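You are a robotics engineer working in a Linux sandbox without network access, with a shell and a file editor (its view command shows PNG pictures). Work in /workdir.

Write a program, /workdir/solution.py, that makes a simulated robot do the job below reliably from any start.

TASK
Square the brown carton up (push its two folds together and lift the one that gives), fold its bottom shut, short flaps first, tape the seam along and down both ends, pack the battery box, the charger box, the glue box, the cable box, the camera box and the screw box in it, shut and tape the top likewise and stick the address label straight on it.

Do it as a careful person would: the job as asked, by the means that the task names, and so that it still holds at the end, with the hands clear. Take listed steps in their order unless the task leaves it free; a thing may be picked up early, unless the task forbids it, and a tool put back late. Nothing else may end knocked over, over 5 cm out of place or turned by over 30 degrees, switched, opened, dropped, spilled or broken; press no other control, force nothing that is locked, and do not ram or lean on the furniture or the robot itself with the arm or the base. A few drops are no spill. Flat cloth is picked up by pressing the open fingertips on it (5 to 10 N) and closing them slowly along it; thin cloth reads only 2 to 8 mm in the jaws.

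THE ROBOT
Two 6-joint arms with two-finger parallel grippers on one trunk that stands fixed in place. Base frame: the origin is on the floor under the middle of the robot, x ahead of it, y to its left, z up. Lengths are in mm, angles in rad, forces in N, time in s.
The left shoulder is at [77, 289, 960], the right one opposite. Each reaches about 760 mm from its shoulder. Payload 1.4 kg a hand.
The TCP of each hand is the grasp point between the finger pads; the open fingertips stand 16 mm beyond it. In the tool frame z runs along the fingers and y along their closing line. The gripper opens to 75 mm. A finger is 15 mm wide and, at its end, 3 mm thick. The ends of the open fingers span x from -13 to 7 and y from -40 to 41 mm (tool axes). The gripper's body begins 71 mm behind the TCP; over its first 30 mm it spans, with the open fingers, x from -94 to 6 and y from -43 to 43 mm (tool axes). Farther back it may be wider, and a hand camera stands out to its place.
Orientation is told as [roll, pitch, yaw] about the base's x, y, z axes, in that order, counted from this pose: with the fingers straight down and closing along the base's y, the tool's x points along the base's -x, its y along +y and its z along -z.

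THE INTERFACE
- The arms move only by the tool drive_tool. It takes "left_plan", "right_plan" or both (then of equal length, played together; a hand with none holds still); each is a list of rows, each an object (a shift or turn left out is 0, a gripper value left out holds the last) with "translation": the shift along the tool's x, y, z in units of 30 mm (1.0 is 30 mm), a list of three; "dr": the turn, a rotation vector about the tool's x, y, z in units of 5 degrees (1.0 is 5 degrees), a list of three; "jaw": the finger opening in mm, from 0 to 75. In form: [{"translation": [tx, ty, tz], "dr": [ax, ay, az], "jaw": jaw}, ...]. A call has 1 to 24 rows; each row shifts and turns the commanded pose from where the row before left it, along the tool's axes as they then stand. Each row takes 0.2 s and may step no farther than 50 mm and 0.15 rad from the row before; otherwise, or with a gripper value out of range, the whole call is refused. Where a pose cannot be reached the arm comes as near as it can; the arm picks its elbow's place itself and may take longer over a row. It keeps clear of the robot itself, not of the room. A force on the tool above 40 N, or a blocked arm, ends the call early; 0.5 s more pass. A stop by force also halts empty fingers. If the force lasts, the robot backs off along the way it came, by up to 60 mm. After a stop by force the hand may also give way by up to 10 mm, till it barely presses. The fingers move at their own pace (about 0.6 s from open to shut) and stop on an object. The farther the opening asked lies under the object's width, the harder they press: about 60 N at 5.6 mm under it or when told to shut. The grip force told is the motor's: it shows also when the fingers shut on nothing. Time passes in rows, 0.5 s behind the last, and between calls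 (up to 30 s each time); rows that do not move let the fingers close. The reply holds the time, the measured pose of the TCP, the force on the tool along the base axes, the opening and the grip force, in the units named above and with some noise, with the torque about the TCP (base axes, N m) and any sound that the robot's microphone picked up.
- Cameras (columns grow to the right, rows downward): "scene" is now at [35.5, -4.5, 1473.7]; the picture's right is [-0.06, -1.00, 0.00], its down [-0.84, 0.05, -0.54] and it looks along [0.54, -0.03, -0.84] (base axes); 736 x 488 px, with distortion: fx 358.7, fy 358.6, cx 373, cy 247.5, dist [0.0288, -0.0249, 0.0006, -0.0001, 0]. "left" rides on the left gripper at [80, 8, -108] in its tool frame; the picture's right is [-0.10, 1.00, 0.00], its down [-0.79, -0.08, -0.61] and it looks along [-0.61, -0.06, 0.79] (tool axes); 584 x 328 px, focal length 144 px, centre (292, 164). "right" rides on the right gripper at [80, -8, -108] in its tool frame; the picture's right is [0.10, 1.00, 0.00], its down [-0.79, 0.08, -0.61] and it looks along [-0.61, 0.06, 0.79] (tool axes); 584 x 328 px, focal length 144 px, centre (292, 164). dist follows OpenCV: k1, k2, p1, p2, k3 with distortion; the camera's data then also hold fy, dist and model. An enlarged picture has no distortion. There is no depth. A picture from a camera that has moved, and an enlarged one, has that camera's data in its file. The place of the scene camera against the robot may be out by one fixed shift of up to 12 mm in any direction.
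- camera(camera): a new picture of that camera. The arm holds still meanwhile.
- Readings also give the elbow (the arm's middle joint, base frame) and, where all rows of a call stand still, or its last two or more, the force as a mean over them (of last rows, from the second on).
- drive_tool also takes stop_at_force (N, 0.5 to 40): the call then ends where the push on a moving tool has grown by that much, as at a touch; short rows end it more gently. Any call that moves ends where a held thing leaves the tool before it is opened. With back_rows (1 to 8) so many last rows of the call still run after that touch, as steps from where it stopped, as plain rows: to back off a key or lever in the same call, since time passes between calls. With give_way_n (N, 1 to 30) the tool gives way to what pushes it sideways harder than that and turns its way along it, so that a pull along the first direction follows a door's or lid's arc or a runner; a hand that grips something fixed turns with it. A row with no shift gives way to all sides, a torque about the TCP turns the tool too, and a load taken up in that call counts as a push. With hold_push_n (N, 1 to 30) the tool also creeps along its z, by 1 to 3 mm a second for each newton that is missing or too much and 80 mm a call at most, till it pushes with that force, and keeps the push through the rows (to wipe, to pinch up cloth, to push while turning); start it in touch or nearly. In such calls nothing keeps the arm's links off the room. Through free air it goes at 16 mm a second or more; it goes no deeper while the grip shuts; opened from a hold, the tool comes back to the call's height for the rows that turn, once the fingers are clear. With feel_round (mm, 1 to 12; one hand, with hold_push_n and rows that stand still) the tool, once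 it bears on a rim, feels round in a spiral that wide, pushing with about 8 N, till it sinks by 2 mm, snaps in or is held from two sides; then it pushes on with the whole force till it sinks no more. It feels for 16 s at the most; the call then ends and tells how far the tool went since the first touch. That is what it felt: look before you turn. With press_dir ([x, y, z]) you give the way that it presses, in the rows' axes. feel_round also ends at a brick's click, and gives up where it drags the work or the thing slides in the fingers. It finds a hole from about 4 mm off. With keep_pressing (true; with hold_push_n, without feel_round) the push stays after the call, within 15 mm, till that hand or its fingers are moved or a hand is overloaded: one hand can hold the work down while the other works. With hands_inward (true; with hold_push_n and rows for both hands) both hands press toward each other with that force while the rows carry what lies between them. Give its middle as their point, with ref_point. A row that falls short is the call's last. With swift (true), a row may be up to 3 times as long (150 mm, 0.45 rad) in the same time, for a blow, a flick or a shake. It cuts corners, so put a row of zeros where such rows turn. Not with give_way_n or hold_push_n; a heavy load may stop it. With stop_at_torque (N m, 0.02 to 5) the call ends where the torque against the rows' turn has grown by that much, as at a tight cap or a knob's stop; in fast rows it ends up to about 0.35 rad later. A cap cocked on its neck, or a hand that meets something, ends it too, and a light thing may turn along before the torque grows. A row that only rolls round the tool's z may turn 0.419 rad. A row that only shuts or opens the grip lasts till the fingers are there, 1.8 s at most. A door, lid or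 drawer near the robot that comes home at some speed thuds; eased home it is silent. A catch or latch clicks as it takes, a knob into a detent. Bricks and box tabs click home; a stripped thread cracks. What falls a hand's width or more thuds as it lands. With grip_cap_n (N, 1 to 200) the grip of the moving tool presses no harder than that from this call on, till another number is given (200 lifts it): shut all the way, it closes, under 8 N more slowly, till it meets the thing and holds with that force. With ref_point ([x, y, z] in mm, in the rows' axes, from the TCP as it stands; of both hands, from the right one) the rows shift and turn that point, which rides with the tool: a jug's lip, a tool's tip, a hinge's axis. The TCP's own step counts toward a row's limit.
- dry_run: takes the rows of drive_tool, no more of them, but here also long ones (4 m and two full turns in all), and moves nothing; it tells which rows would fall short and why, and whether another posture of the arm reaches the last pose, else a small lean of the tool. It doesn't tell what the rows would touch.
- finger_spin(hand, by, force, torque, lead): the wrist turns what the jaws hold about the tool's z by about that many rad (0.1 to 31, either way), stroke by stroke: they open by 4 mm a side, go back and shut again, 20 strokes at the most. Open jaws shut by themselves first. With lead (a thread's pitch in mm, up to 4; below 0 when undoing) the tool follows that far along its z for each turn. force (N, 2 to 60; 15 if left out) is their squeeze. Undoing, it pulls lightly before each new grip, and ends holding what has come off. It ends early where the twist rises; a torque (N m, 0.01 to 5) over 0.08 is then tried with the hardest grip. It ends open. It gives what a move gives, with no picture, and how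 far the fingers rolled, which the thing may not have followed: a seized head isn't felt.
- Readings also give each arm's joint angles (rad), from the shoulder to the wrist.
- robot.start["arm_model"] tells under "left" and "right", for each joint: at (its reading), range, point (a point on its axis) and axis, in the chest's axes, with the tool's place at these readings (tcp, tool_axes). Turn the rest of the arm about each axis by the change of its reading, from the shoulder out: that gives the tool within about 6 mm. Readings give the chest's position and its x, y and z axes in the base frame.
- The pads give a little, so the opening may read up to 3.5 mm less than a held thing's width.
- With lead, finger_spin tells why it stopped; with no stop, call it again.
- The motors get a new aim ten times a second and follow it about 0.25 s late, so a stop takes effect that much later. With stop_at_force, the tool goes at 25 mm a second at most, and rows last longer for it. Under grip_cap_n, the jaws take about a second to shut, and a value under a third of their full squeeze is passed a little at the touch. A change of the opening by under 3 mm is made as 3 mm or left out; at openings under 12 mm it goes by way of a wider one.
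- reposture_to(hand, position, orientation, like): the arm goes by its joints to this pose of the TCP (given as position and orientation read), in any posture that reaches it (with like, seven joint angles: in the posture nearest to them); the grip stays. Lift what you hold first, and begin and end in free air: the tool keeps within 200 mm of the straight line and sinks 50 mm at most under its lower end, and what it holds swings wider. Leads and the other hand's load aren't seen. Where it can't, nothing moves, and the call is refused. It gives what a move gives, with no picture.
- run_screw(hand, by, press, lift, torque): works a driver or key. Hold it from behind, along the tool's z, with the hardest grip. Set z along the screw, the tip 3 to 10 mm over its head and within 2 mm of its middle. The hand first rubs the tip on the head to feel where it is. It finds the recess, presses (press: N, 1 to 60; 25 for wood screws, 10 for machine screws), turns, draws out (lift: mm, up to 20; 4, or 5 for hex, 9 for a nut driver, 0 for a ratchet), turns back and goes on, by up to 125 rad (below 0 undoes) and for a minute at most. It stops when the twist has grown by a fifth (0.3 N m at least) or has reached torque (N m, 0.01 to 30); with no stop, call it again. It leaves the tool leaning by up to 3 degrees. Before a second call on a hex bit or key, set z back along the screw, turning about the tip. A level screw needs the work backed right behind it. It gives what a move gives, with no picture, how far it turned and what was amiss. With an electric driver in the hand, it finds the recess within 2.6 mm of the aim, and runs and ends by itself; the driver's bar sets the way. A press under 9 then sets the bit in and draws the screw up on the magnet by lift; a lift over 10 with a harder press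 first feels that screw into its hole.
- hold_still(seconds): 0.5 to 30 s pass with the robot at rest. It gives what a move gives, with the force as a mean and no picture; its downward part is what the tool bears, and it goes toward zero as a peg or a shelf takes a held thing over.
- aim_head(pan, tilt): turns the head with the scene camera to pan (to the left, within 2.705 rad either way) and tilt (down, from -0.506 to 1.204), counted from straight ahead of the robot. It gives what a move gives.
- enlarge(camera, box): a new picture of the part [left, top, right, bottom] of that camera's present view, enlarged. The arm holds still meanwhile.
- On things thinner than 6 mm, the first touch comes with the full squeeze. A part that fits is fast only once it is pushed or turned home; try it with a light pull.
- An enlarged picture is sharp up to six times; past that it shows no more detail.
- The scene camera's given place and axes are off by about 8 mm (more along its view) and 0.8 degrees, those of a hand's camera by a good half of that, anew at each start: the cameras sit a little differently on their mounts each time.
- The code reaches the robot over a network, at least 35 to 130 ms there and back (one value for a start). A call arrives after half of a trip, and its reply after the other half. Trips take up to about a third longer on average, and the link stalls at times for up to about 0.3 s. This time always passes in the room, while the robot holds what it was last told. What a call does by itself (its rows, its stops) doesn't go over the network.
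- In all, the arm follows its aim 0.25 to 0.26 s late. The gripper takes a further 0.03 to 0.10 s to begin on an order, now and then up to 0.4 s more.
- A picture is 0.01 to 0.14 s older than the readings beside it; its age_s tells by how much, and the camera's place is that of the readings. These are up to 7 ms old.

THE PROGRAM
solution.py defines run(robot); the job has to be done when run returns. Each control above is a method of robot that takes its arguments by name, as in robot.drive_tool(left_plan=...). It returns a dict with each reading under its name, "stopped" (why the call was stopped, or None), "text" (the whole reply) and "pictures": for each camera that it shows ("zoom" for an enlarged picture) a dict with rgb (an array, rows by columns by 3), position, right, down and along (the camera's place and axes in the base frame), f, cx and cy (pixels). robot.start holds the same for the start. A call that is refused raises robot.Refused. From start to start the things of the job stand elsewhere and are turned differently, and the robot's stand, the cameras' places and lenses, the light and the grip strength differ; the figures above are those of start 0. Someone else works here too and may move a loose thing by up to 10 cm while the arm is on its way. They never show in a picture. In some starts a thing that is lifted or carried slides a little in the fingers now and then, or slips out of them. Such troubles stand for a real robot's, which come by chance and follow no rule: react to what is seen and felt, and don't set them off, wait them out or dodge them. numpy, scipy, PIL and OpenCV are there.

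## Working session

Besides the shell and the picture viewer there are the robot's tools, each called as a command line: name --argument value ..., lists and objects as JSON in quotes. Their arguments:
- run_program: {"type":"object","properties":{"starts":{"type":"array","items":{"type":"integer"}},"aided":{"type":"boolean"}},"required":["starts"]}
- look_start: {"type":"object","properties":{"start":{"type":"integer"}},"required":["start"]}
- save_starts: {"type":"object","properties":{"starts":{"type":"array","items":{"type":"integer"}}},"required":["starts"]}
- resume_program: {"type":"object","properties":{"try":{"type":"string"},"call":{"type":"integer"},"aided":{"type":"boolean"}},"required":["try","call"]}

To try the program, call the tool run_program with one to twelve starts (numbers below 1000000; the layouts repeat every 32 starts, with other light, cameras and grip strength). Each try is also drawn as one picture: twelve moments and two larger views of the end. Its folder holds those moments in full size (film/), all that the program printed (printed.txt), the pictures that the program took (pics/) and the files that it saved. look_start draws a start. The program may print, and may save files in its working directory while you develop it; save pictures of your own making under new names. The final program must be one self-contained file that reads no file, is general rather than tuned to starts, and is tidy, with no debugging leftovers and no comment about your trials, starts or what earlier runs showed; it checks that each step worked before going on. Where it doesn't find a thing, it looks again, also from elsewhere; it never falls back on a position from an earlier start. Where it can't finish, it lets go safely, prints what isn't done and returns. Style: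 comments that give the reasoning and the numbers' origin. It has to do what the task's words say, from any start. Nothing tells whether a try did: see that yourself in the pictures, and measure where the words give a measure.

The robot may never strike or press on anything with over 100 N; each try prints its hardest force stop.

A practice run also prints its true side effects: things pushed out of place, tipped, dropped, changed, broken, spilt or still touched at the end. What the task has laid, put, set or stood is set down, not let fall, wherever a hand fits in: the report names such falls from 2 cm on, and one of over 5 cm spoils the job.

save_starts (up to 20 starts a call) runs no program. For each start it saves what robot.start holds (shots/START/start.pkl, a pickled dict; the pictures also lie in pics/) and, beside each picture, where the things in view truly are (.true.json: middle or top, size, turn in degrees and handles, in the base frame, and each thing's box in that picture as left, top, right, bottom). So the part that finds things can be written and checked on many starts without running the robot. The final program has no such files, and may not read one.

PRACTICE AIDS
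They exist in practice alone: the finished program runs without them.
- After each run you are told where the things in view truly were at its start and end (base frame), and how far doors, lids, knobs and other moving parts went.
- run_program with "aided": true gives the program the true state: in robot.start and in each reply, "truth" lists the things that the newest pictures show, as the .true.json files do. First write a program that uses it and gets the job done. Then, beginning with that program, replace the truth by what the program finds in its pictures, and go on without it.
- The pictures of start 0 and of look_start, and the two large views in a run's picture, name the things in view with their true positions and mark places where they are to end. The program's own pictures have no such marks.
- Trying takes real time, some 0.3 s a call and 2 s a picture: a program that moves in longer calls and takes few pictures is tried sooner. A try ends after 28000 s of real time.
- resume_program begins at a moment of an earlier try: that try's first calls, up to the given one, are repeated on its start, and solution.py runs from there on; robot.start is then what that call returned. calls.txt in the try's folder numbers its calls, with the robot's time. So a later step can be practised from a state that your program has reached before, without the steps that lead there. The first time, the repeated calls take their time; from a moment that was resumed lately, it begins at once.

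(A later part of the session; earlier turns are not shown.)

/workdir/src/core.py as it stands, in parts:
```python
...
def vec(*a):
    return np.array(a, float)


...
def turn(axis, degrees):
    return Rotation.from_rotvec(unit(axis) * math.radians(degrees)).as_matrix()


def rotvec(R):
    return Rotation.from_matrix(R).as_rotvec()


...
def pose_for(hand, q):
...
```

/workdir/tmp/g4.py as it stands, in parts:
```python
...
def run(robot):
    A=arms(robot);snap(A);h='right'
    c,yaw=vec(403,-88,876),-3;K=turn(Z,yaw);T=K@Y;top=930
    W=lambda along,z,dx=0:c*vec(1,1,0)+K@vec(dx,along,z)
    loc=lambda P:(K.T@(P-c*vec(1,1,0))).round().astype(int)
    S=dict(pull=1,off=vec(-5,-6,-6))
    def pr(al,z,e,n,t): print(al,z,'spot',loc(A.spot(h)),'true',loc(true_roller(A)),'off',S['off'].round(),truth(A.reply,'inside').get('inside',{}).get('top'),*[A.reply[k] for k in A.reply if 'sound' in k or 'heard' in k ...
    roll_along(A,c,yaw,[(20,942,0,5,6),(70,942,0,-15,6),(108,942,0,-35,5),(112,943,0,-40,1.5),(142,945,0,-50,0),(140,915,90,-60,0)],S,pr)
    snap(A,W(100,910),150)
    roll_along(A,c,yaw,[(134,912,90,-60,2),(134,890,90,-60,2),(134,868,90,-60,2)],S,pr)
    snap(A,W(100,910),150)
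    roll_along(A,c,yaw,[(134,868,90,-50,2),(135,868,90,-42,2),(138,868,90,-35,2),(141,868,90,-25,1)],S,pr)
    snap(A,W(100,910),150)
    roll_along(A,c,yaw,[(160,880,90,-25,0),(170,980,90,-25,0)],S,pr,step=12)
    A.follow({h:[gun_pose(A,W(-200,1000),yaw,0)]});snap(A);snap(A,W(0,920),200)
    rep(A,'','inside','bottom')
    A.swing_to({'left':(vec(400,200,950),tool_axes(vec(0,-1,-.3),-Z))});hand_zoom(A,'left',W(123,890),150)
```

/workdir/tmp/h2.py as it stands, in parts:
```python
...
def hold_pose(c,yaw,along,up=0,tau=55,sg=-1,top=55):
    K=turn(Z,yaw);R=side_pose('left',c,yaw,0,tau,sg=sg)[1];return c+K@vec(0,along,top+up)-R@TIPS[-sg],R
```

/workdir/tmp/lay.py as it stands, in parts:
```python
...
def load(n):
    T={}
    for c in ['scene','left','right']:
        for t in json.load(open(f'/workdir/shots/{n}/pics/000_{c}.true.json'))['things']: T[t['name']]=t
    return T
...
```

```bash
cd /workdir && cat src/dev.py tmp/h2.py tmp/gunh.py tmp/tape.py tmp/k4.py; cat build.sh chk.sh res.sh rchk.sh
```

```text
import pickle
np.set_printoptions(precision=2, suppress=True, linewidth=200)
def rows_between(p, R, p1, R1, n, jaw=None):
    out = []; rv = rotvec(R.T @ R1) / n
    for i in range(n):
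        row = dict(translation=[float(v) for v in R.T @ (p1 - p) / n / 30], dr=[float(v) for v in np.degrees(rv) / 5])
        if jaw is not None: row['jaw'] = jaw
        out.append(row)
        R = R @ from_rotvec(rv)
    return out
def show(r, h, tag=''):
    p, R = read_pose(r, h)
    print(tag, h, 't', r['t'], 'p', p, 'rpy', np.degrees(r[h + '_orientation']), 'F', r[h + '_contact_force'], 'w', r[h + '_width'], r[h+'_grip_force'], r['stopped'], [k for k in r if 'reach' in k])
def project(c, P):
    d = np.asarray(P, float) - c['position']
    return np.stack([c['cx'] + c['f'] * (d @ c['right']) / (d @ c['along']), c['cy'] + c['f'] * (d @ c['down']) / (d @ c['along'])], -1)
def zoom_at(robot, cam, c, P, mm, name=None):
    H, W = c['rgb'].shape[:2]
    u, v = project(c, P)
    w = mm * c['f'] / ((np.asarray(P) - c['position']) @ c['along'])
    w = min(max(w, W / 12), W / 2); hh = w * H / W
    u = np.clip(u, w, W - w); v = np.clip(v, hh, H - hh)
    z = robot.enlarge(camera=cam, box=[int(u - w), int(v - hh), int(u + w), int(v + hh)])
    return z['pictures']['zoom'], z
def truth(r, *names):
    return {t['name'].replace('brown carton ', ''): t for t in r.get('truth', []) if any(n in t['name'] for n in names)}
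def show_truth(r, *names):
    for k, t in truth(r, *names).items():
        print('   T', k, {a: b for a, b in t.items() if a in ('centre', 'top', 'yaw', 'tilt', 'now', 'handles', 'pivot', 'axis', 'foot_top_z')})
def st(A, tag='', names=('wall',), hands=HANDS):
    r = A.reply
    s = f"{tag} t={r['t']:.0f} "
    for h in hands:
        p, R = A.pose(h)
        s += f"{h[0]}:p{np.round(p).astype(int)} lag{np.round(A.lag(h)).astype(int)} F{np.round(A.force(h),0).astype(int)} w{A.width(h):.1f} "
    for k, t in truth(r, *names).items():
        s += f"|{k.replace('bottom','B').replace('top','T').replace(' flap','')} " + (f"{t['now']:.0f}" if 'now' in t else f"{t.get('centre', t.get('top'))} {t['yaw']} {t.get('tilt','')}")
    print(s)
def snap(A, P=None, mm=300):
    if not hasattr(A, 'c') or P is None:
        r = A.robot.camera(camera='scene'); A.c = r['pictures']['scene']; A.reply = dict(A.reply, truth=r.get('truth', []))
    if P is not None:
        z, r = zoom_at(A.robot, 'scene', A.c, P, mm); A.reply = dict(A.reply, truth=r.get('truth', []))
        return z
def tcp(tip, R): return tip - R @ vec(-3, 0, 16)
LOG = []
_play = Arms.play
def _logged(self, paths, **k):
    ok = _play(self, paths, **k)
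    LOG.append(({h:self.arm[h].sent for h in HANDS}, {a: b for a, b in self.reply.items() if a not in ('pictures', 'text')}, ok))
    STATES.append((self.reply['t'], {h: copy.deepcopy(vars(self.arm[h])) for h in HANDS}, np.r_[read_joints(self.reply,'left'),read_joints(self.reply,'right')]))
    assert ok or SOFT
    return ok
SOFT=[]
Arms.play = _logged
import copy, base64
STATES = []
def savelog():
    pickle.dump(LOG, open('log.pkl', 'wb')); pickle.dump(STATES, open('states.pkl', 'wb'))
def restore(A):
    if 'OLD' in globals() and A.reply['t'] > 0:
        old = pickle.loads(base64.b64decode(OLD)); q = np.r_[read_joints(A.reply,'left'),read_joints(A.reply,'right')]
        i = int(np.argmin([abs(s[0] - A.reply['t']) * (.01 if s[0] < A.reply['t'] + .4 else 1) + (np.abs(s[2] - q).max() * 10 if len(s) > 2 else 5) for s in old]))
        STATES.extend(old[:i + 1]); print('restored', old[i][0], A.reply['t'])
        for h in HANDS: vars(A.arm[h]).update(copy.deepcopy(STATES[-1][1][h]))
def logged(f):
    def run(robot):
        try: f(robot)
        finally: savelog()
    return run

def frame(A):
    t=truth(A.reply,'inside')['inside'];K=turn(Z,t['yaw']+90)
    o=np.array(t['top'])+K@vec(45,0,0);o[2]=0
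    return o,K
def tipz(A,h): p,R=A.pose(h); return (p+R@vec(-3,0,16))[2]

CAL={25:{'left':((0,-5,0,74,-18,0),(17.2,3.2,-5.6)),'right':((-10,3,6,21,-12,-1),(5,4.1,-.4))}}
def arms(robot,start=25):
    A=Arms(robot)
    for h,(d,p) in CAL[start].items():
        A.arm[h].zero=vec(*d)/1000;A.arm[h].base=vec(*p);A.arm[h].restart(A.reply)
    restore(A)
    return A
def tip(A,h): p,R=A.pose(h); return p+R@vec(-3,0,16)
OBST={}
def hand_balls(h,p,R,w):
    B=[]
    for s in (1,-1):
        B+=[(-8,s*(w/2+1),12,4),(2,s*(w/2+1),12,4),(-20,s*(w/2+3),-15,6),(0,s*(w/2+3),-15,6),(-55,s*(w/2+8),-55,8),(-3,s*(w/2+8),-55,8),(-35,s*(w/2+25),-55,8)]
    for z,r in ((-81,38),(-100,38),(-135,28),(-166,25)):
        B+=[(-44+r*math.cos(a),r*.85*math.sin(a),z,12) for a in np.arange(0,6.2,.785)]
    B+=[(30,0,-112,10),(55,0,-112,10),(85,0,-112,24)]
    B=np.array(B,float);P=p+B[:,:3]@R.T;r=B[:,3];q=joints_for(h,p,R)
    if q is not None:
        Ar=from_rotvec(-SIDE[h]*q[0]*Z);b=vec(60,300*SIDE[h],960);fore=q[1]+q[2]-FORE_BEND
        e=b+Ar@vec(20+UPPER*math.sin(q[1]),0,UPPER*math.cos(q[1]));w4=e+Ar@vec(FORE*math.sin(fore),0,FORE*math.cos(fore));w5=p-R@TCP_FROM_WRIST
        P=np.vstack([P,w5,w4,e+(w4-e)*.75,e+(w4-e)*.5,e+(w4-e)*.25,e]);r=np.r_[r,42,40,40,42,45,50]
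    return P,r
def clearance(h,p,R,w,box):
    c,K,half=box;P,r=hand_balls(h,p,R,w);d=np.abs((P-c)@K)-half
    dist=np.linalg.norm(np.maximum(d,0),axis=1)+np.minimum(d.max(1),0)-r;i=dist.argmin();return dist[i],i
if 'MOCK' in globals():
    _play2=Arms.play
    def _checked(self,paths,**k):
        import traceback
        where=[f"{f.name}:{f.lineno}" for f in traceback.extract_stack() if 'solution' in f.filename][1:-1]
        w={h:max(self.width(h),(k.get('jaw') or {}).get(h,0)) for h in HANDS}
        for h,path in paths.items():
            for name,box in list(OBST.items())+[('table',(vec(600,0,690),np.eye(3),vec(400,900,44))),('plate',(vec(0,0,430),np.eye(3),vec(160,500,440)))]:
                d,i,j=min((*clearance(h,*g,w[h],box),j) for j,g in enumerate(path))
                if d<0: print(f'!! {h} hits {name} by {-d:.0f} ball {i} row {j}/{len(path)}',path[j][0].round(),*where[-3:])
        worst=(1e9,)
        for j in range(len(next(iter(paths.values())))):
            (P,r),(Q,s)=(hand_balls(h,*(paths[h][j] if h in paths else self.goal(h)),w[h]) for h in HANDS)
            D=np.linalg.norm(P[:,None]-Q[None],axis=2)-r[:,None]-s[None];worst=min(worst,(D.min(),j,np.unravel_index(D.argmin(),D.shape)))
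        if worst[0]<25: print(f'!! arms {worst[0]:.0f} apart row {worst[1]} balls',*worst[2],*where[-3:])
        return _play2(self,paths,**k)
    Arms.play=_checked
def sd(a): return math.sin(math.radians(a))
def cd(a): return math.cos(math.radians(a))
TIPS={1:vec(7,0,16),-1:vec(-13,0,16)}
def side_pose(h,c,yaw,phi,tau,out=122,sg=1):
    s=SIDE[h];K=turn(Z,yaw);L=K@Y;d=K@turn(Y,-phi)@-Z
    R=tool_axes(-s*L*sd(tau)+d*cd(tau),sg*(-s*L*cd(tau)-d*sd(tau)))
    return c+s*L*out-R@TIPS[sg],R
def both(f): return {h:f(h) for h in HANDS}
def rep(A,tag,*names):
    T=truth(A.reply,'carton');s=f"{tag} t={A.reply['t']:.0f} "
    for h in HANDS: s+=f"{h[0]}F{A.force(h).round().astype(int)} "
    for k,t in T.items():
        if any(n in k for n in names): s+=f"|{k.replace('bottom','B').replace('top','T').replace(' flap','')[:8]} "+(f"{t['now']:.0f}" if 'now' in t else f"{t['top']} {t['yaw']}")
    print(s,*[A.reply[k] for k in A.reply if 'sound' in k or 'heard' in k])
def seize(A,c0,yaw0,phi0=68,tau=52):
    for h in HANDS: A.arm[h].point=TIPS[1]
    A.swing_to(both(lambda h:side_pose(h,c0+60*Z,yaw0,phi0,tau,150)),jaw=both(lambda h:75))
    A.follow(both(lambda h:[side_pose(h,c0,yaw0,phi0,tau,140)]));A.settle(*HANDS,within=3)
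    A.follow(both(lambda h:[side_pose(h,c0,yaw0,phi0,tau,122)]),step=5)
def tip_over(A,c0,yaw0,c1,yaw1,phi0=68,F=12,tau=52):
    push=lambda yaw,F,up=0:both(lambda h:-SIDE[h]*F*(turn(Z,yaw)@Y)+up*Z)
    A.follow(both(lambda h:[side_pose(h,c0,yaw0,phi0,tau,121)]),rows=4,push=push(yaw0,F));rep(A,'squeeze','left wall','inside')
    OBST.clear();way=[(c0+25*Z,yaw0,phi0)]
    for k in range(1,10):
        t=k/9;c=c0+(c1-c0)*t;a=90*t
        half=(87,137) if c0[2]<c1[2] else (137,87)
        c[2]=TABLE+25+half[0]*cd(a)+half[1]*sd(a);way.append((c,yaw0+(yaw1-yaw0)*t,phi0-a))
    for part in (way[:1],way[1:4],way[4:7],way[7:]):
        A.follow(both(lambda h:[side_pose(h,c,y,p,tau,121) for c,y,p in part]),step=12,swing=4,push=push(part[-1][1],F,.6));rep(A,'turn','left wall','inside')
        print('   ',[A.spot(h).round() for h in HANDS],[t['centre'] for t in truth(A.reply,'left wall','right wall').values()])
    A.follow(both(lambda h:[side_pose(h,c1,yaw1,phi0-90,tau,121)]),step=4,push=push(yaw1,F));rep(A,'down','left wall','inside')
    A.follow(both(lambda h:[A.goal(h)]),rows=5,push=push(yaw1,0))
    A.follow(both(lambda h:[side_pose(h,c1,yaw1,phi0-90,tau,150)]),step=8);rep(A,'free','left wall','inside','flap')
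TIP=vec(-3,0,16)
def poke(h,c,yaw,phi,tau,out=124):
    s=SIDE[h];K=turn(Z,yaw);R=K@turn(Y,-phi)@turn(X,-s*tau)@DOWN
    return c+s*(K@Y)*out-R@TIP,R
def upright(A):
    T=truth(A.reply,'left wall','right wall');l,r=(np.array(T[k]['centre']) for k in ('left wall','right wall'))
    d=l-r;return (l+r)/2,math.degrees(math.atan2(-d[0],d[1]))
def short_pose(h,c,yaw,th,r=58,off=3,tau=28,phi=5):
    s=SIDE[h];K=turn(Z,yaw);P=c+K@vec(0,s*(121-r*sd(th)+off*cd(th)),50+r*cd(th)+off*sd(th))
    R=side_pose(h,c,yaw,phi,tau,sg=-1)[1];return P-R@TIP,R
def long_pose(h,c,yaw,th,r=66,off=3,tau=45,phi=10,dy=6,sg=-1):
    s=SIDE[h];K=turn(Z,yaw);P=c+K@vec(-s*(87-r*sd(th)+off*cd(th)),s*dy,53+r*cd(th)+off*sd(th))
    R=side_pose(h,c,yaw,phi,tau,sg=sg)[1];return P-R@TIP,R
def fold(A,pose,normal,angles,F0,most=11,pr=None):
    F=both(lambda h:F0);last=angles[0]
    for t in angles:
        for again in range(3):
            A.follow(both(lambda h:[pose(h,(t+last)/2),pose(h,t)]),step=10,push=both(lambda h:F[h]*normal(h,t)));last=t
            lag=both(lambda h:float((A.spot(h,A.goal(h))-A.spot(h))@normal(h,t)))
            for h in HANDS: F[h]=float(np.clip(F[h]+.2*lag[h],1,most))
            if pr: pr(t)
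            if max(lag.values())<8: break
    return F
def hold_pose(c,yaw,along,up=0,tau=55,sg=-1,top=55):
    K=turn(Z,yaw);R=side_pose('left',c,yaw,0,tau,sg=sg)[1];return c+K@vec(0,along,top+up)-R@TIPS[-sg],R
ROLLER=vec(141.5,-50.5,0)
FLIP=tool_axes(-Z,X)
GUN=[vec(499,-573,769),turn(Z,5)]
def gun_now(A):
    g=truth(A.reply,'gun').get('red tape gun')
    if g: GUN[:]=np.array(g['centre']),turn(Z,g['yaw'])
    return GUN
def grab_gun(A,G,at,h='right'):
    c,K=gun_now(A);pg=c+K@vec(at,-18,0);R=K@G
    A.swing_to({h:(pg+80*Z,R)},jaw={h:55})
    A.line(h,pg+50*Z);A.settle(h);A.line(h,pg,step=10);A.settle(h);A.grip(h,0)
    a=A.arm[h];a.point=G.T@(ROLLER-vec(at,-18,0));a.load=(4.4,G.T@(vec(20,0,0)-vec(at,-18,0)))
    return pg,R
def drop_gun(A,h='right'):
    a=A.arm[h];a.load=(0,a.load[1]);a.point=np.zeros(3);A.play({h:[A.goal(h)]*2});A.grip(h,55);A.shift(h,80*Z)
def take_gun(A,at=-55,yaw=40):
    c,K=gun_now(A)
    if math.degrees(math.atan2(K[1,0],K[0,0]))<yaw-8:
        pg,R=grab_gun(A,DOWN,-70);K1=turn(Z,yaw);p1=vec(370,-570,769);c=p1-K1@vec(-70,-18,0)
        A.follow({'right':[(pg+15*Z,R),(p1+15*Z,K1@DOWN),(p1,K1@DOWN)]},step=10,swing=4);drop_gun(A);GUN[:]=c,K1
    pg,R=grab_gun(A,FLIP,at);A.line('right',pg+100*Z,step=15)
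def gun_pose(A,roller,az,g,h='right'):
    a=turn(Z,az)@X;T=np.cross(Z,a);gx=-Z*math.cos(math.radians(g))+T*math.sin(math.radians(g))
    R=tool_axes(a,gx);return roller-R@A.arm[h].point,R
def roller(A,h='right'): p,R=A.pose(h);return p+R@A.arm[h].point
def gst(A,tag,h='right'):
    p,R=A.pose(h);g=truth(A.reply,'gun').get('red tape gun');extra=[k for k in A.reply if 'sound' in k or 'heard' in k]
    print(tag,'roller',roller(A,h).round(),'F',A.force(h).round(1),'gun',None if g is None else (R.T@(np.array(g['centre'])-p)).round(),*[A.reply[k] for k in extra],*[t for t in A.reply['truth'] if 'tape' in t['name'] and 'gun' not in t['name']])
def hand_zoom(A,h,P,mm):
    c=A.robot.camera(camera=h)['pictures'][h];z,r=zoom_at(A.robot,h,c,P,mm);return z
def true_roller(A):
    g=truth(A.reply,'gun').get('red tape gun')
    if not g or 'MOCK' in globals(): return A.spot('right')
    p,R=A.pose('right');c=np.array(g['centre']);d=unit(c-g['handles'][0]);z=-R[:,2];z=unit(z-d*(z@d))
    gx=from_rotvec(-z*math.atan2(18,93.5))@d;gy=np.cross(z,gx)
    return c+141.5*gx-50.5*gy
def roll_along(A,c,yaw,way,S,pr=None,step=7):
    """way: (along,z,normal angle,gamma,N)"""
    h='right';K=turn(Z,yaw);T=K@Y
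    for al,z,a,g,N in way:
        n=-Z*cd(a)-T*sd(a);t=T*cd(a)-Z*sd(a)
        for again in range(3):
            P=c*vec(1,1,0)+T*al+Z*z
            A.follow({h:[gun_pose(A,P+S['off'],yaw,g)]},step=step,swing=4,push={h:N*n+S['pull']*t})
            e=P-A.spot(h);e2=e-n*(e@n) if N else e
            S['off']=np.clip(S['off']+.6*e2,-15,15)
            if pr: pr(al,z,e,n,t)
            if np.abs(e2).max()<6: break
def hold2(c,yaw,top,up=0,al=30,tau=52,la=80):
    K=turn(Z,yaw);d=turn(Z,la)@X;R=tool_axes(-d*sd(tau)-Z*cd(tau),-d)@turn(Z,90)
    return c*vec(1,1,0)+K@vec(66,al,top+up)-R@TIP,R
@logged
def run(robot):
    A=arms(robot);snap(A);h='right'
    c,yaw=vec(417,-80,876),42;K=turn(Z,yaw);T=K@Y;top=930
    W=lambda along,z,dx=0:c*vec(1,1,0)+K@vec(dx,along,z)
    loc=lambda P:(K.T@(P-c*vec(1,1,0))).round().astype(int)
    G=lambda along,z,g:gun_pose(A,W(along,z),yaw,g)
    A.arm['left'].point=TIPS[1]
    A.swing_to({'left':hold_pose(c,yaw,75,75)},jaw={'left':75});A.settle('left',within=2,tries=2)
    A.line('left',*hold_pose(c,yaw,75,44),step=10,jaw=68)
    for up,w,F in ((32,58,5),(18,48,10),(0,42,14),(0,42,17)):
        A.line('left',*hold_pose(c,yaw,75,up),push=-F*Z,step=6,jaw=w,rows=2);rep(A,'held','front bottom','back bottom');print(loc(A.spot('left')))
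    A.swing_to({h:G(-200,930,25)})
    A.follow({h:[G(-160,875,25)]});A.settle(h);snap(A);assert A.width(h)>15
    p,R=A.pose(h);A.arm[h].point=R.T@(true_roller(A)-p);print(A.arm[h].point)
    A.follow({h:[G(-150,875,25)]});A.settle(h)
    S=dict(pull=0,off=np.zeros(3))
    def pr(al,z,e,n,t):
        assert np.abs(e).max()<28 or 'MOCK' in globals(),e
        if al>100: print(round(al),round(z),loc(A.spot(h)),loc(true_roller(A)),truth(A.reply,'inside').get('inside',{}).get('top'),*[A.reply[k] for k in A.reply if 'sound' in k or 'heard' in k])
    roll_along(A,c,yaw,[(-132,875,-90,25,5),(-132,918,-90,25,4),(-134,950,-90,25,0),(-112,950,0,22,0),(-108,942,0,20,5),(-30,942,0,20,6)],S,pr)
    A.shift('left',40*Z,push=0*Z,step=10);A.arm['left'].point=TIP
    A.swing_to({'left':hold2(c,yaw,top,40)},jaw={'left':0});A.line('left',*hold2(c,yaw,top),push=-15*Z,step=6);print('hold2',loc(A.spot('left')))
    roll_along(A,c,yaw,[(40,942,0,0,6),(110,942,0,-30,5),(138,940,30,-50,1.5),(138,918,90,-58,1),(133,915,90,-58,5),(133,870,90,-58,5)],S,pr)
    for g in (-45,-35,-25,-15):
        b=-11*vec(sd(g),-cd(g))-27*vec(cd(g),sd(g))
        roll_along(A,c,yaw,[(122-b[0],890-b[1],90,g,5)],S,pr)
        if 'snap' in A.reply.get('text',''): break
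    print('g',g);snap(A);snap(A,W(100,910),150)
    roll_along(A,c,yaw,[(170,875,90,g,0),(175,980,90,-25,0)],S,pr,step=12)
    A.shift('left',vec(0,30,40),push=0*Z);A.swing_to({'left':(vec(300,450,1000),turn(Z,30)@DOWN)})
    A.follow({h:[gun_pose(A,W(-200,1000),yaw,0)]});snap(A);snap(A,W(40,900),200)
    rep(A,'','inside','bottom')
#!/bin/bash
cd /workdir; cat "$@" > solution.py; python3 -c "import ast;ast.parse(open('solution.py').read())"
#!/bin/bash
# chk.sh start file : build dev program and mock it
cd /workdir; n=$1; shift; ./build.sh src/core.py src/bot.py src/dev.py "$@"; python3 tmp/mock.py $n 2>&1| grep -E '!!|Error|Failed|line [0-9]+, in run' | head -8
#!/bin/bash
# res.sh TRYDIR file... : build dev program for resume_program, with the arms' state of that try embedded
cd /workdir; t=$1; shift
python3 -c "
import base64;print('OLD=%r'%base64.b64encode(open('runs/$t/states.pkl','rb').read()))" > tmp/old.py
./build.sh src/core.py src/bot.py src/dev.py tmp/old.py "$@"
#!/bin/bash
# rchk.sh TRYDIR CALL files... : build for resume + kinematic mock from that call
cd /workdir; d=$1; c=$2; shift 2; ./res.sh $d "$@"
t=$(awk -v c=$c '$1+0==c{print $2}' runs/$d/calls.txt)
python3 tmp/mockr.py $d ${t:-1e9} 2>&1 | grep -E '!!|Error|Failed|line [0-9]+, in ' | head -8
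```

```bash
cd /workdir && sed -i 's/((32,58,5),(18,48,10),(0,42,14),(0,42,17))/((32,58,5),(18,48,9),(0,42,11))/; s/push=-15\*Z/push=-11*Z/' tmp/k4.py && ./rchk.sh 050_start25 186 tmp/h2.py tmp/gunh.py tmp/tape.py tmp/k4.py
```

```text
(no output)
```

resume_program --try "050_start25" --call 186 --aided true

```text
start 25: the program crashed; ended at 335 s after 27 calls; force stops 0; side effects: order carton back bottom is still touched; order carton front bottom is still touched; order gun is still touched; picture: runs/053_start25/film.png
truly, at the start (base frame, mm): battery box middle [387.0, 116.0, 749.0], turned -144.0 degrees; brown carton inside top [445.0, -105.0, 828.0], turned -90.0 degrees; charger box middle [601.0, 267.0, 757.0], turned 140.0 degrees; glue box middle [444.0, 211.0, 753.0], turned -178.0 degrees; cable box middle [515.0, 85.0, 752.0], turned -2.0 degrees; camera box middle [432.0, 336.0, 751.0], turned -15.0 degrees; screw box middle [550.0, 158.0, 750.0], turned -67.0 degrees; address label middle [665.0, 150.0, 815.0], turned -90.0 degrees; brown carton left bottom flap middle [400.0, -70.0, 749.0], turned to 0.0 degrees (shut 90.0, open 0.0); brown carton front bottom flap middle [396.0, -105.0, 742.0], turned to 0.0 degrees (shut 90.0, open 0.0); brown carton left wall middle [490.0, -70.0, 749.0], turned to 2.0 degrees (shut 90.0, open 0.0); brown carton back bottom flap middle [396.0, -275.0, 752.0], turned to 0.0 degrees (shut 90.0, open 0.0); brown carton back wall middle [490.0, -275.0, 752.0], turned to 178.0 degrees (shut 90.0, open 0.0); brown carton left top flap middle [580.0, -70.0, 749.0], turned to 0.0 degrees (shut 90.0, open 0.0); brown carton front top flap middle [584.0, -105.0, 742.0], turned to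 0.0 degrees (shut 90.0, open 0.0); brown carton back top flap middle [584.0, -275.0, 752.0], turned to 0.0 degrees (shut 90.0, open 0.0)
truly, at the end (base frame, mm): brown carton middle [347.0, -136.0, 877.0], turned -49.0 degrees; battery box middle [387.0, 116.0, 749.0], turned -144.0 degrees; brown carton inside top [412.0, -79.0, 921.0], turned -49.0 degrees; charger box middle [601.0, 267.0, 757.0], turned 140.0 degrees; glue box middle [444.0, 211.0, 753.0], turned -178.0 degrees; cable box middle [515.0, 95.0, 752.0], turned 4.0 degrees; camera box middle [432.0, 336.0, 751.0], turned -15.0 degrees; screw box middle [550.0, 158.0, 750.0], turned -67.0 degrees; address label middle [665.0, 150.0, 815.0], turned -90.0 degrees; brown carton left bottom flap middle [360.0, -17.0, 921.0], turned to 92.8 degrees (shut 90.0, open 0.0); brown carton left wall middle [330.0, 15.0, 876.0], turned to 91.8 degrees (shut 90.0, open 0.0); red tape gun middle [546.0, -245.0, 1040.0], turned 115.0 degrees; brown carton back bottom flap middle [442.0, -46.0, 928.0], turned to 89.5 degrees (shut 90.0, open 0.0); brown carton front bottom flap middle [380.0, -107.0, 927.0], turned to 90.3 degrees (shut 90.0, open 0.0); brown carton back wall middle [474.0, -17.0, 877.0], turned to 88.2 degrees (shut 90.0, open 0.0); brown carton right bottom flap middle [462.0, -137.0, 922.0], turned to 92.4 degrees (shut 90.0, open 0.0)
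truly, parts that move: brown carton left bottom flap turns from 90 (shut) to 0 (open) degrees: 0 at the start, 0 to 92.9 on the way, 92.8 at the end; brown carton front bottom flap turns from 90 (shut) to 0 (open) degrees: 0 at the start, 0 to 90.3 on the way, 90.3 at the end; brown carton left wall turns from 90 (shut) to 0 (open) degrees: 2 at the start, 2 to 92 on the way, 91.8 at the end; brown carton back bottom flap turns from 90 (shut) to 0 (open) degrees: 0 at the start, 0 to 89.9 on the way, 89.5 at the end; brown carton back wall turns from 90 (shut) to 0 (open) degrees: 178 at the start, 88 to 178 on the way, 88.2 at the end; brown carton left top flap turns from 90 (shut) to 0 (open) degrees: 0 at the start, 0 to 0.8 on the way, 0.8 at the end; brown carton front top flap turns from 90 (shut) to 0 (open) degrees: 0 at the start, 0 to 0 on the way, 0 at the end; brown carton back top flap turns from 90 (shut) to 0 (open) degrees: 0 at the start, 0 to 0 on the way, 0 at the end
restored 302.2 302.2
held t=309 lF[ 0  1 -3] rF[-1 -1  0] |back B 69|front B 69
[ -5  83 950]
held t=310 lF[ 1  0 -7] rF[-1 -1  0] |back B 88|front B 88
[ -5  91 928]
held t=311 lF[  1   0 -10] rF[-1 -1  0] |back B 90|front B 90
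[ -6  81 924]
[193.82  22.34  14.03]
Traceback (most recent call last):
  File "solution.py", line 418, in run
    try: f(robot)
         ~^^^^^^^
  File "solution.py", line 600, in run
    roll_along(A,c,yaw,[(-132,875,-90,25,5),(-132,918,-90,25,4),(-134,950,-90,25,0),(-112,950,0,22,0),(-108,942,0,20,5),(-30,942,0,20,6)],S,pr)
    ~~~~~~~~~~^^^^^^^^^^^^^^^^^^^^^^^^^^^^^^^^^^^^^^^^^^^^^^^^^^^^^^^^^^^^^^^^^^^^^^^^^^^^^^^^^^^^^^^^^^^^^^^^^^^^^^^^^^^^^^^^^^^^^^^^^^^^^^^^^
  File "solution.py", line 575, in roll_along
    if pr: pr(al,z,e,n,t)
           ~~^^^^^^^^^^^^
  File "solution.py", line 598, in pr
    assert np.abs(e).max()<28 or 'MOCK' in globals(),e
           ^^^^^^^^^^^^^^^^^^^^^^^^^^^^^^^^^^^^^^^^^
AssertionError: [-9.95 13.44 28.52]
```

View /workdir/runs/053_start25/film.png

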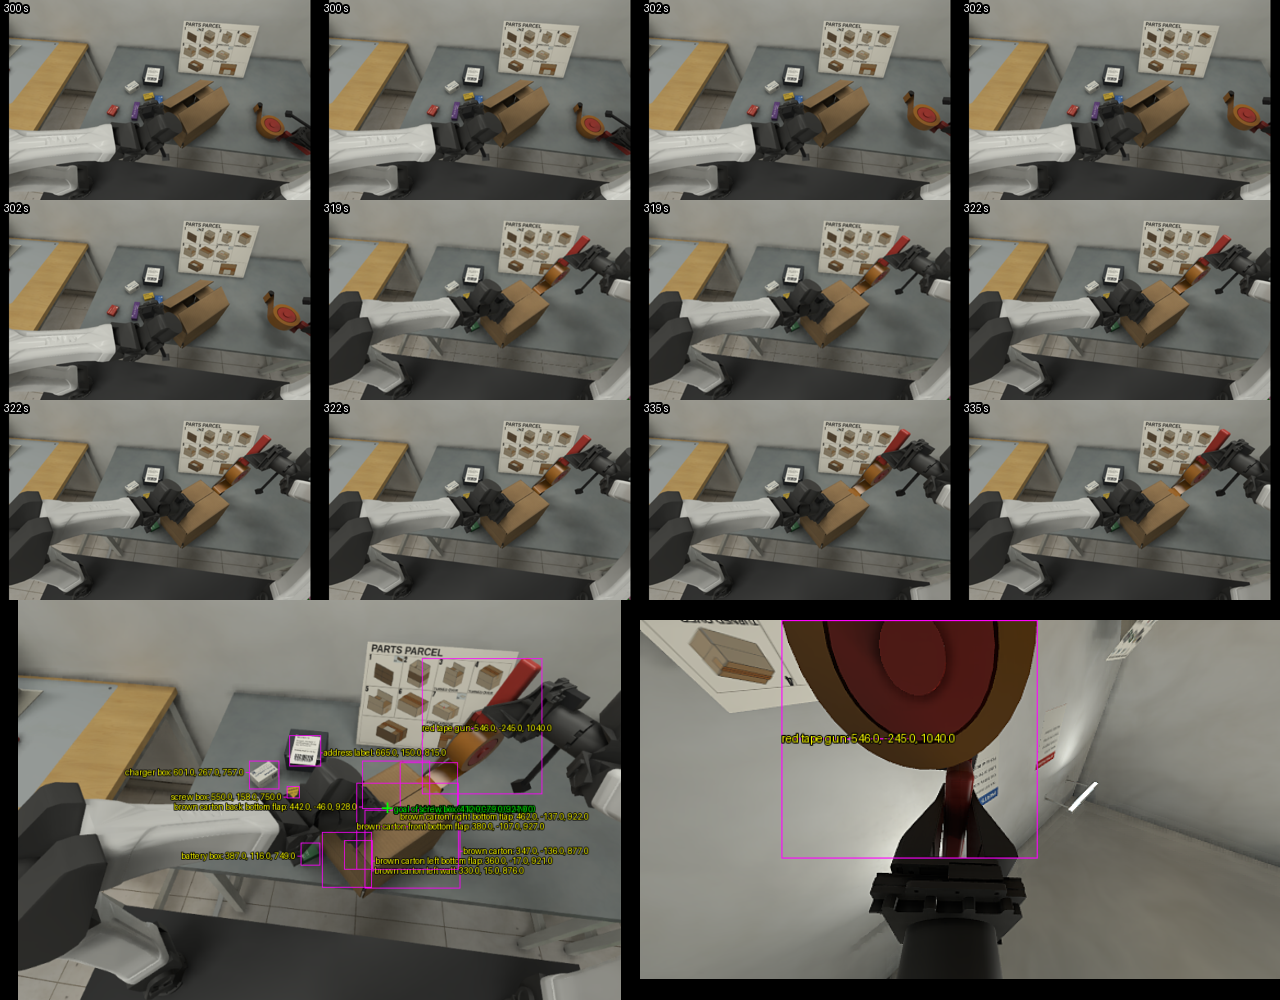

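```bash
cd /workdir && tail -30 runs/053_start25/calls.txt | cut -c1-200; ls runs/053_start25 runs/053_start25/film
```

```text
184 299.2 s drive_tool
185 300.2 s drive_tool
186 302.2 s drive_tool
187 302.3 s camera
188 304.9 s drive_tool
189 305.7 s drive_tool
190 306.5 s drive_tool
191 307.9 s drive_tool
192 309.0 s drive_tool
193 310.2 s drive_tool
194 311.4 s drive_tool
195 316.9 s drive_tool
196 317.7 s drive_tool
197 319.0 s drive_tool
198 319.8 s drive_tool
199 320.6 s drive_tool
200 321.4 s drive_tool
201 322.2 s drive_tool
202 322.3 s camera
203 323.1 s drive_tool
204 323.9 s drive_tool
205 324.6 s drive_tool
206 325.4 s drive_tool
207 326.6 s drive_tool
208 328.4 s drive_tool
209 330.0 s drive_tool
210 331.6 s drive_tool
211 332.4 s drive_tool
212 333.6 s drive_tool
213 334.6 s drive_tool
runs/053_start25:
calls.txt
film
film.png
log.pkl
pics
printed.txt
solution.py
states.pkl

runs/053_start25/film:
00_300s.png
01_300s.png
02_302s.png
03_302s.png
04_302s.png
05_319s.png
06_319s.png
07_322s.png
08_322s.png
09_322s.png
10_335s.png
11_335s.png
```

```bash
cd /workdir && cat > tmp/lg.py <<'EOF'
import sys,pickle
exec(open('src/core.py').read());exec(open('src/bot.py').read())
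np.set_printoptions(precision=1,suppress=True,linewidth=200)
d=sys.argv[1];L=pickle.load(open(f'runs/{d}/log.pkl','rb'));S=pickle.load(open(f'runs/{d}/states.pkl','rb'))[-len(L):]
c,yaw=vec(417,-80,0),42;K=turn(Z,yaw)
for (sent,r,ok),(t,st,q) in list(zip(L,S))[-12:]:
    a=st['right'];p,R=pose_for('right',q[6:]+a['zero']);p=p+a['base'];g=a['goal']
    gun=[x for x in r.get('truth',[]) if 'gun' in x['name']]
    ins=[x for x in r.get('truth',[]) if 'inside' in x['name']]
    print(t,K.T@(p+R@a['point']-c),K.T@(g[0]+g[1]@a['point']-c),K.T@a['push'],np.degrees(rotvec(g[1].T@R)),gun and R.T@(np.array(gun[0]['centre'])-p),ins and ins[0]['top'],r['right_width'],[r[k] for k in r if 'sound' in k or 'heard' in k])
EOF
python3 tmp/lg.py 053_start25
```

```text
322.2 [   1.9 -161.7  874.8] [   0. -160.  875.] [0. 0. 0.] [ 0.1 -0.5 -0.3] [ 50.5 -21.5   3.8] [416.0, -80.0, 921.0] 21.9 []
323.1 [   0.6 -150.3  872.9] [   0. -150.  875.] [0. 0. 0.] [ 0.2 -0.2  0.2] [ 50.6 -21.1   3.8] [416.0, -80.0, 921.0] 21.9 []
323.9 [  -0.  -149.2  878.2] [   0. -150.  875.] [0. 0. 0.] [0.1 0.1 0.5] [ 50.3 -21.5   3.6] [416.0, -80.0, 921.0] 21.9 []
324.6 [   0.8 -153.6  872.7] [   0. -150.  875.] [0. 0. 0.] [-0.1 -0.3 -1. ] [ 49.4 -20.9   3.6] [416.0, -80.0, 921.0] 21.9 []
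325.4 [  -1.1 -149.6  876.6] [   0. -150.  875.] [0. 0. 0.] [-0.1  0.4  0.2] [ 51.1 -21.8   3.9] [416.0, -80.0, 921.0] 21.9 []
326.6 [  -2.7 -118.1  879.1] [   0. -132.  875.] [ 0.  5. -0.] [-1.5  0.6  1.8] [ 47.9 -25.    2.4] [407.0, -75.0, 925.0] 21.9 []
328.4 [  -0.6 -116.9  918.3] [   1.6 -132.   915.5] [-0.  4. -0.] [-0.9  1.2  2.4] [ 49.6 -24.3   2.1] [406.0, -74.0, 925.0] 21.9 []
330.0 [   2.8 -129.7  951.5] [   2.  -134.   947.3] [0. 0. 0.] [-0.3  0.1  0.4] [ 51.4 -20.1   3.6] [413.0, -79.0, 921.0] 21.9 []
331.6 [  -1.6 -111.4  943. ] [   0.3 -114.6  946.5] [0. 0. 0.] [0.1 0.5 0.6] [ 49.9 -21.5   2.6] [413.0, -79.0, 921.0] 21.9 []
332.4 [   2.8 -115.8  955. ] [   1.2 -114.9  950.7] [0. 0. 0.] [ 0.1 -0.1 -0.6] [ 50.7 -22.1   2.1] [413.0, -79.0, 921.0] 21.9 []
333.6 [  -4.8 -126.6  916.8] [  -0.4 -108.6  939.7] [ 0.  0. -5.] [ 2.2  0.8 -2.9] [ 49.3 -22.7   2.7] [413.0, -79.0, 921.0] 21.9 ['rip']
334.6 [  -1.6 -124.6  913.5] [  2.5 -97.5 939.7] [ 0.  0. -5.] [ 3.2  0.7 -3.8] [ 49.  -24.    1.5] [412.0, -79.0, 921.0] 21.9 []
```

```bash
cd /workdir && python3 - <<'EOF'
s=open('tmp/k4.py').read()
s=s.replace("hold_pose(c,yaw,75,","hold_pose(c,yaw,45,")
s=s.replace("(-134,950,-90,25,0),(-112,950,0,22,0),(-108,942,0,20,5),(-30,942,0,20,6)","(-134,950,-90,25,0),(-100,948,0,22,0),(-98,942,0,20,2),(-96,942,0,20,5),(-30,942,0,20,6)")
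s=s.replace("S=dict(pull=0,","S=dict(pull=1,")
s=s.replace("if al>100: print","if al>100 or al<-90: print")
open('tmp/k4.py','w').write(s)
EOF
./rchk.sh 050_start25 186 tmp/h2.py tmp/gunh.py tmp/tape.py tmp/k4.py
```

```text
(no output)
```

resume_program --try "050_start25" --call 186 --aided true

```text
start 25: the program crashed; ended at 366 s after 45 calls; force stops 0; side effects: order carton back bottom is still touched; order gun is still touched; picture: runs/054_start25/film.png
truly, at the start (base frame, mm): battery box middle [387.0, 116.0, 749.0], turned -144.0 degrees; brown carton inside top [445.0, -105.0, 828.0], turned -90.0 degrees; charger box middle [601.0, 267.0, 757.0], turned 140.0 degrees; glue box middle [444.0, 211.0, 753.0], turned -178.0 degrees; cable box middle [515.0, 85.0, 752.0], turned -2.0 degrees; camera box middle [432.0, 336.0, 751.0], turned -15.0 degrees; screw box middle [550.0, 158.0, 750.0], turned -67.0 degrees; address label middle [665.0, 150.0, 815.0], turned -90.0 degrees; brown carton left bottom flap middle [400.0, -70.0, 749.0], turned to 0.0 degrees (shut 90.0, open 0.0); brown carton front bottom flap middle [396.0, -105.0, 742.0], turned to 0.0 degrees (shut 90.0, open 0.0); brown carton left wall middle [490.0, -70.0, 749.0], turned to 2.0 degrees (shut 90.0, open 0.0); brown carton back bottom flap middle [396.0, -275.0, 752.0], turned to 0.0 degrees (shut 90.0, open 0.0); brown carton back wall middle [490.0, -275.0, 752.0], turned to 178.0 degrees (shut 90.0, open 0.0); brown carton left top flap middle [580.0, -70.0, 749.0], turned to 0.0 degrees (shut 90.0, open 0.0); brown carton front top flap middle [584.0, -105.0, 742.0], turned to 0.0 degrees (shut 90.0, open 0.0); brown carton back top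 flap middle [584.0, -275.0, 752.0], turned to 0.0 degrees (shut 90.0, open 0.0)
truly, at the end (base frame, mm): brown carton middle [340.0, -127.0, 876.0], turned -48.0 degrees; battery box middle [387.0, 116.0, 749.0], turned -145.0 degrees; brown carton inside top [405.0, -69.0, 921.0], turned -48.0 degrees; charger box middle [601.0, 267.0, 757.0], turned 140.0 degrees; glue box middle [444.0, 211.0, 753.0], turned -178.0 degrees; cable box middle [515.0, 95.0, 752.0], turned 4.0 degrees; camera box middle [432.0, 336.0, 751.0], turned -15.0 degrees; screw box middle [550.0, 158.0, 750.0], turned -67.0 degrees; address label middle [665.0, 150.0, 815.0], turned -90.0 degrees; brown carton back bottom flap middle [434.0, -37.0, 927.0], turned to 89.5 degrees (shut 90.0, open 0.0); brown carton back wall middle [466.0, -8.0, 876.0], turned to 88.5 degrees (shut 90.0, open 0.0); red tape gun middle [262.0, 53.0, 1030.0], turned -46.0 degrees; brown carton left bottom flap middle [351.0, -8.0, 921.0], turned to 92.8 degrees (shut 90.0, open 0.0); brown carton front bottom flap middle [372.0, -98.0, 927.0], turned to 90.4 degrees (shut 90.0, open 0.0); brown carton right bottom flap middle [455.0, -127.0, 922.0], turned to 92.2 degrees (shut 90.0, open 0.0); brown carton left wall middle [322.0, 23.0, 876.0], turned to 91.5 degrees (shut 90.0, open 0.0)
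truly, parts that move: brown carton left bottom flap turns from 90 (shut) to 0 (open) degrees: 0 at the start, 0 to 92.9 on the way, 92.8 at the end; brown carton front bottom flap turns from 90 (shut) to 0 (open) degrees: 0 at the start, 0 to 90.4 on the way, 90.4 at the end; brown carton left wall turns from 90 (shut) to 0 (open) degrees: 2 at the start, 2 to 92 on the way, 91.5 at the end; brown carton back bottom flap turns from 90 (shut) to 0 (open) degrees: 0 at the start, 0 to 89.5 on the way, 89.5 at the end; brown carton back wall turns from 90 (shut) to 0 (open) degrees: 178 at the start, 88 to 178 on the way, 88.5 at the end; brown carton left top flap turns from 90 (shut) to 0 (open) degrees: 0 at the start, 0 to 0.8 on the way, 0.8 at the end; brown carton front top flap turns from 90 (shut) to 0 (open) degrees: 0 at the start, 0 to 0 on the way, 0 at the end; brown carton back top flap turns from 90 (shut) to 0 (open) degrees: 0 at the start, 0 to 0 on the way, 0 at the end
restored 302.2 302.2
held t=308 lF[ 1  0 -4] rF[-1 -1  0] |back B 68|front B 68
[ -2  53 951]
held t=309 lF[ 0  1 -6] rF[-1 -1  0] |back B 88|front B 89
[ -5  59 927]
held t=310 lF[  0   0 -10] rF[-1 -1  0] |back B 90|front B 90
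[ -3  50 923]
[201.8   21.78  21.54]
-132 875 [  -3 -111  881] [  -5 -117  879] [405.0, -69.0, 921.0] rip
-132 918 [  -1 -113  924] [  -2 -117  922] [405.0, -69.0, 921.0]
-132 918 [   0 -113  918] [  -3 -117  917] [405.0, -69.0, 921.0]
-134 950 [   5 -128  953] [   5 -126  952] [405.0, -69.0, 921.0]
-134 950 [   4 -137  952] [   3 -135  952] [405.0, -69.0, 921.0]
-100 948 [  0 -94 943] [ -4 -94 943] [405.0, -69.0, 921.0]
-98 942 [  0 -92 943] [ -3 -94 942] [405.0, -69.0, 921.0] snap, rip
-96 942 [ -2 -95 941] [ -1 -93 943] [405.0, -69.0, 921.0]
hold2 [ 64  36 927]
110 942 [  7 114 943] [  3 107 942] [405.0, -69.0, 921.0]
110 942 [ -1 113 941] [ -3 107 942] [405.0, -69.0, 921.0]
138 940 [ -1 129 940] [ -5 124 941] [405.0, -69.0, 921.0] rip
138 940 [  0 131 940] [ -3 126 941] [405.0, -69.0, 921.0]
138 918 [ -2 120 937] [ -4 116 940] [405.0, -69.0, 921.0] rip
138 918 [ -1 117 937] [ -3 114 941] [405.0, -69.0, 921.0]
138 918 [ -1 117 937] [ -3 114 941] [405.0, -69.0, 921.0]
Traceback (most recent call last):
  File "solution.py", line 418, in run
    try: f(robot)
         ~^^^^^^^
  File "solution.py", line 603, in run
    roll_along(A,c,yaw,[(40,942,0,0,6),(110,942,0,-30,5),(138,940,30,-50,1.5),(138,918,90,-58,1),(133,915,90,-58,5),(133,870,90,-58,5)],S,pr)
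    ~~~~~~~~~~^^^^^^^^^^^^^^^^^^^^^^^^^^^^^^^^^^^^^^^^^^^^^^^^^^^^^^^^^^^^^^^^^^^^^^^^^^^^^^^^^^^^^^^^^^^^^^^^^^^^^^^^^^^^^^^^^^^^^^^^^^^^^^^
  File "solution.py", line 575, in roll_along
    if pr: pr(al,z,e,n,t)
           ~~^^^^^^^^^^^^
  File "solution.py", line 598, in pr
    assert np.abs(e).max()<28 or 'MOCK' in globals(),e
           ^^^^^^^^^^^^^^^^^^^^^^^^^^^^^^^^^^^^^^^^^
AssertionError: [-18.3   48.45 -21.08]
```

```bash
cd /workdir && ls runs/054_start25/film runs/054_start25/pics; python3 -c "
from PIL import Image
im=Image.open('runs/054_start25/film.png');print(im.size)
import glob
f=sorted(glob.glob('runs/054_start25/film/*'))[-1];im=Image.open(f);print(im.size);im.crop((300,130,600,400)).resize((900,810),Image.LANCZOS).save('tmp/t.png')"
```

```text
runs/054_start25/film:
00_300s.png
01_302s.png
02_302s.png
03_319s.png
04_319s.png
05_320s.png
06_320s.png
07_338s.png
08_338s.png
09_356s.png
10_356s.png
11_366s.png

runs/054_start25/pics:
234_scene.json
234_scene.png
248_scene.json
248_scene.png
(1280, 1000)
(640, 400)
```

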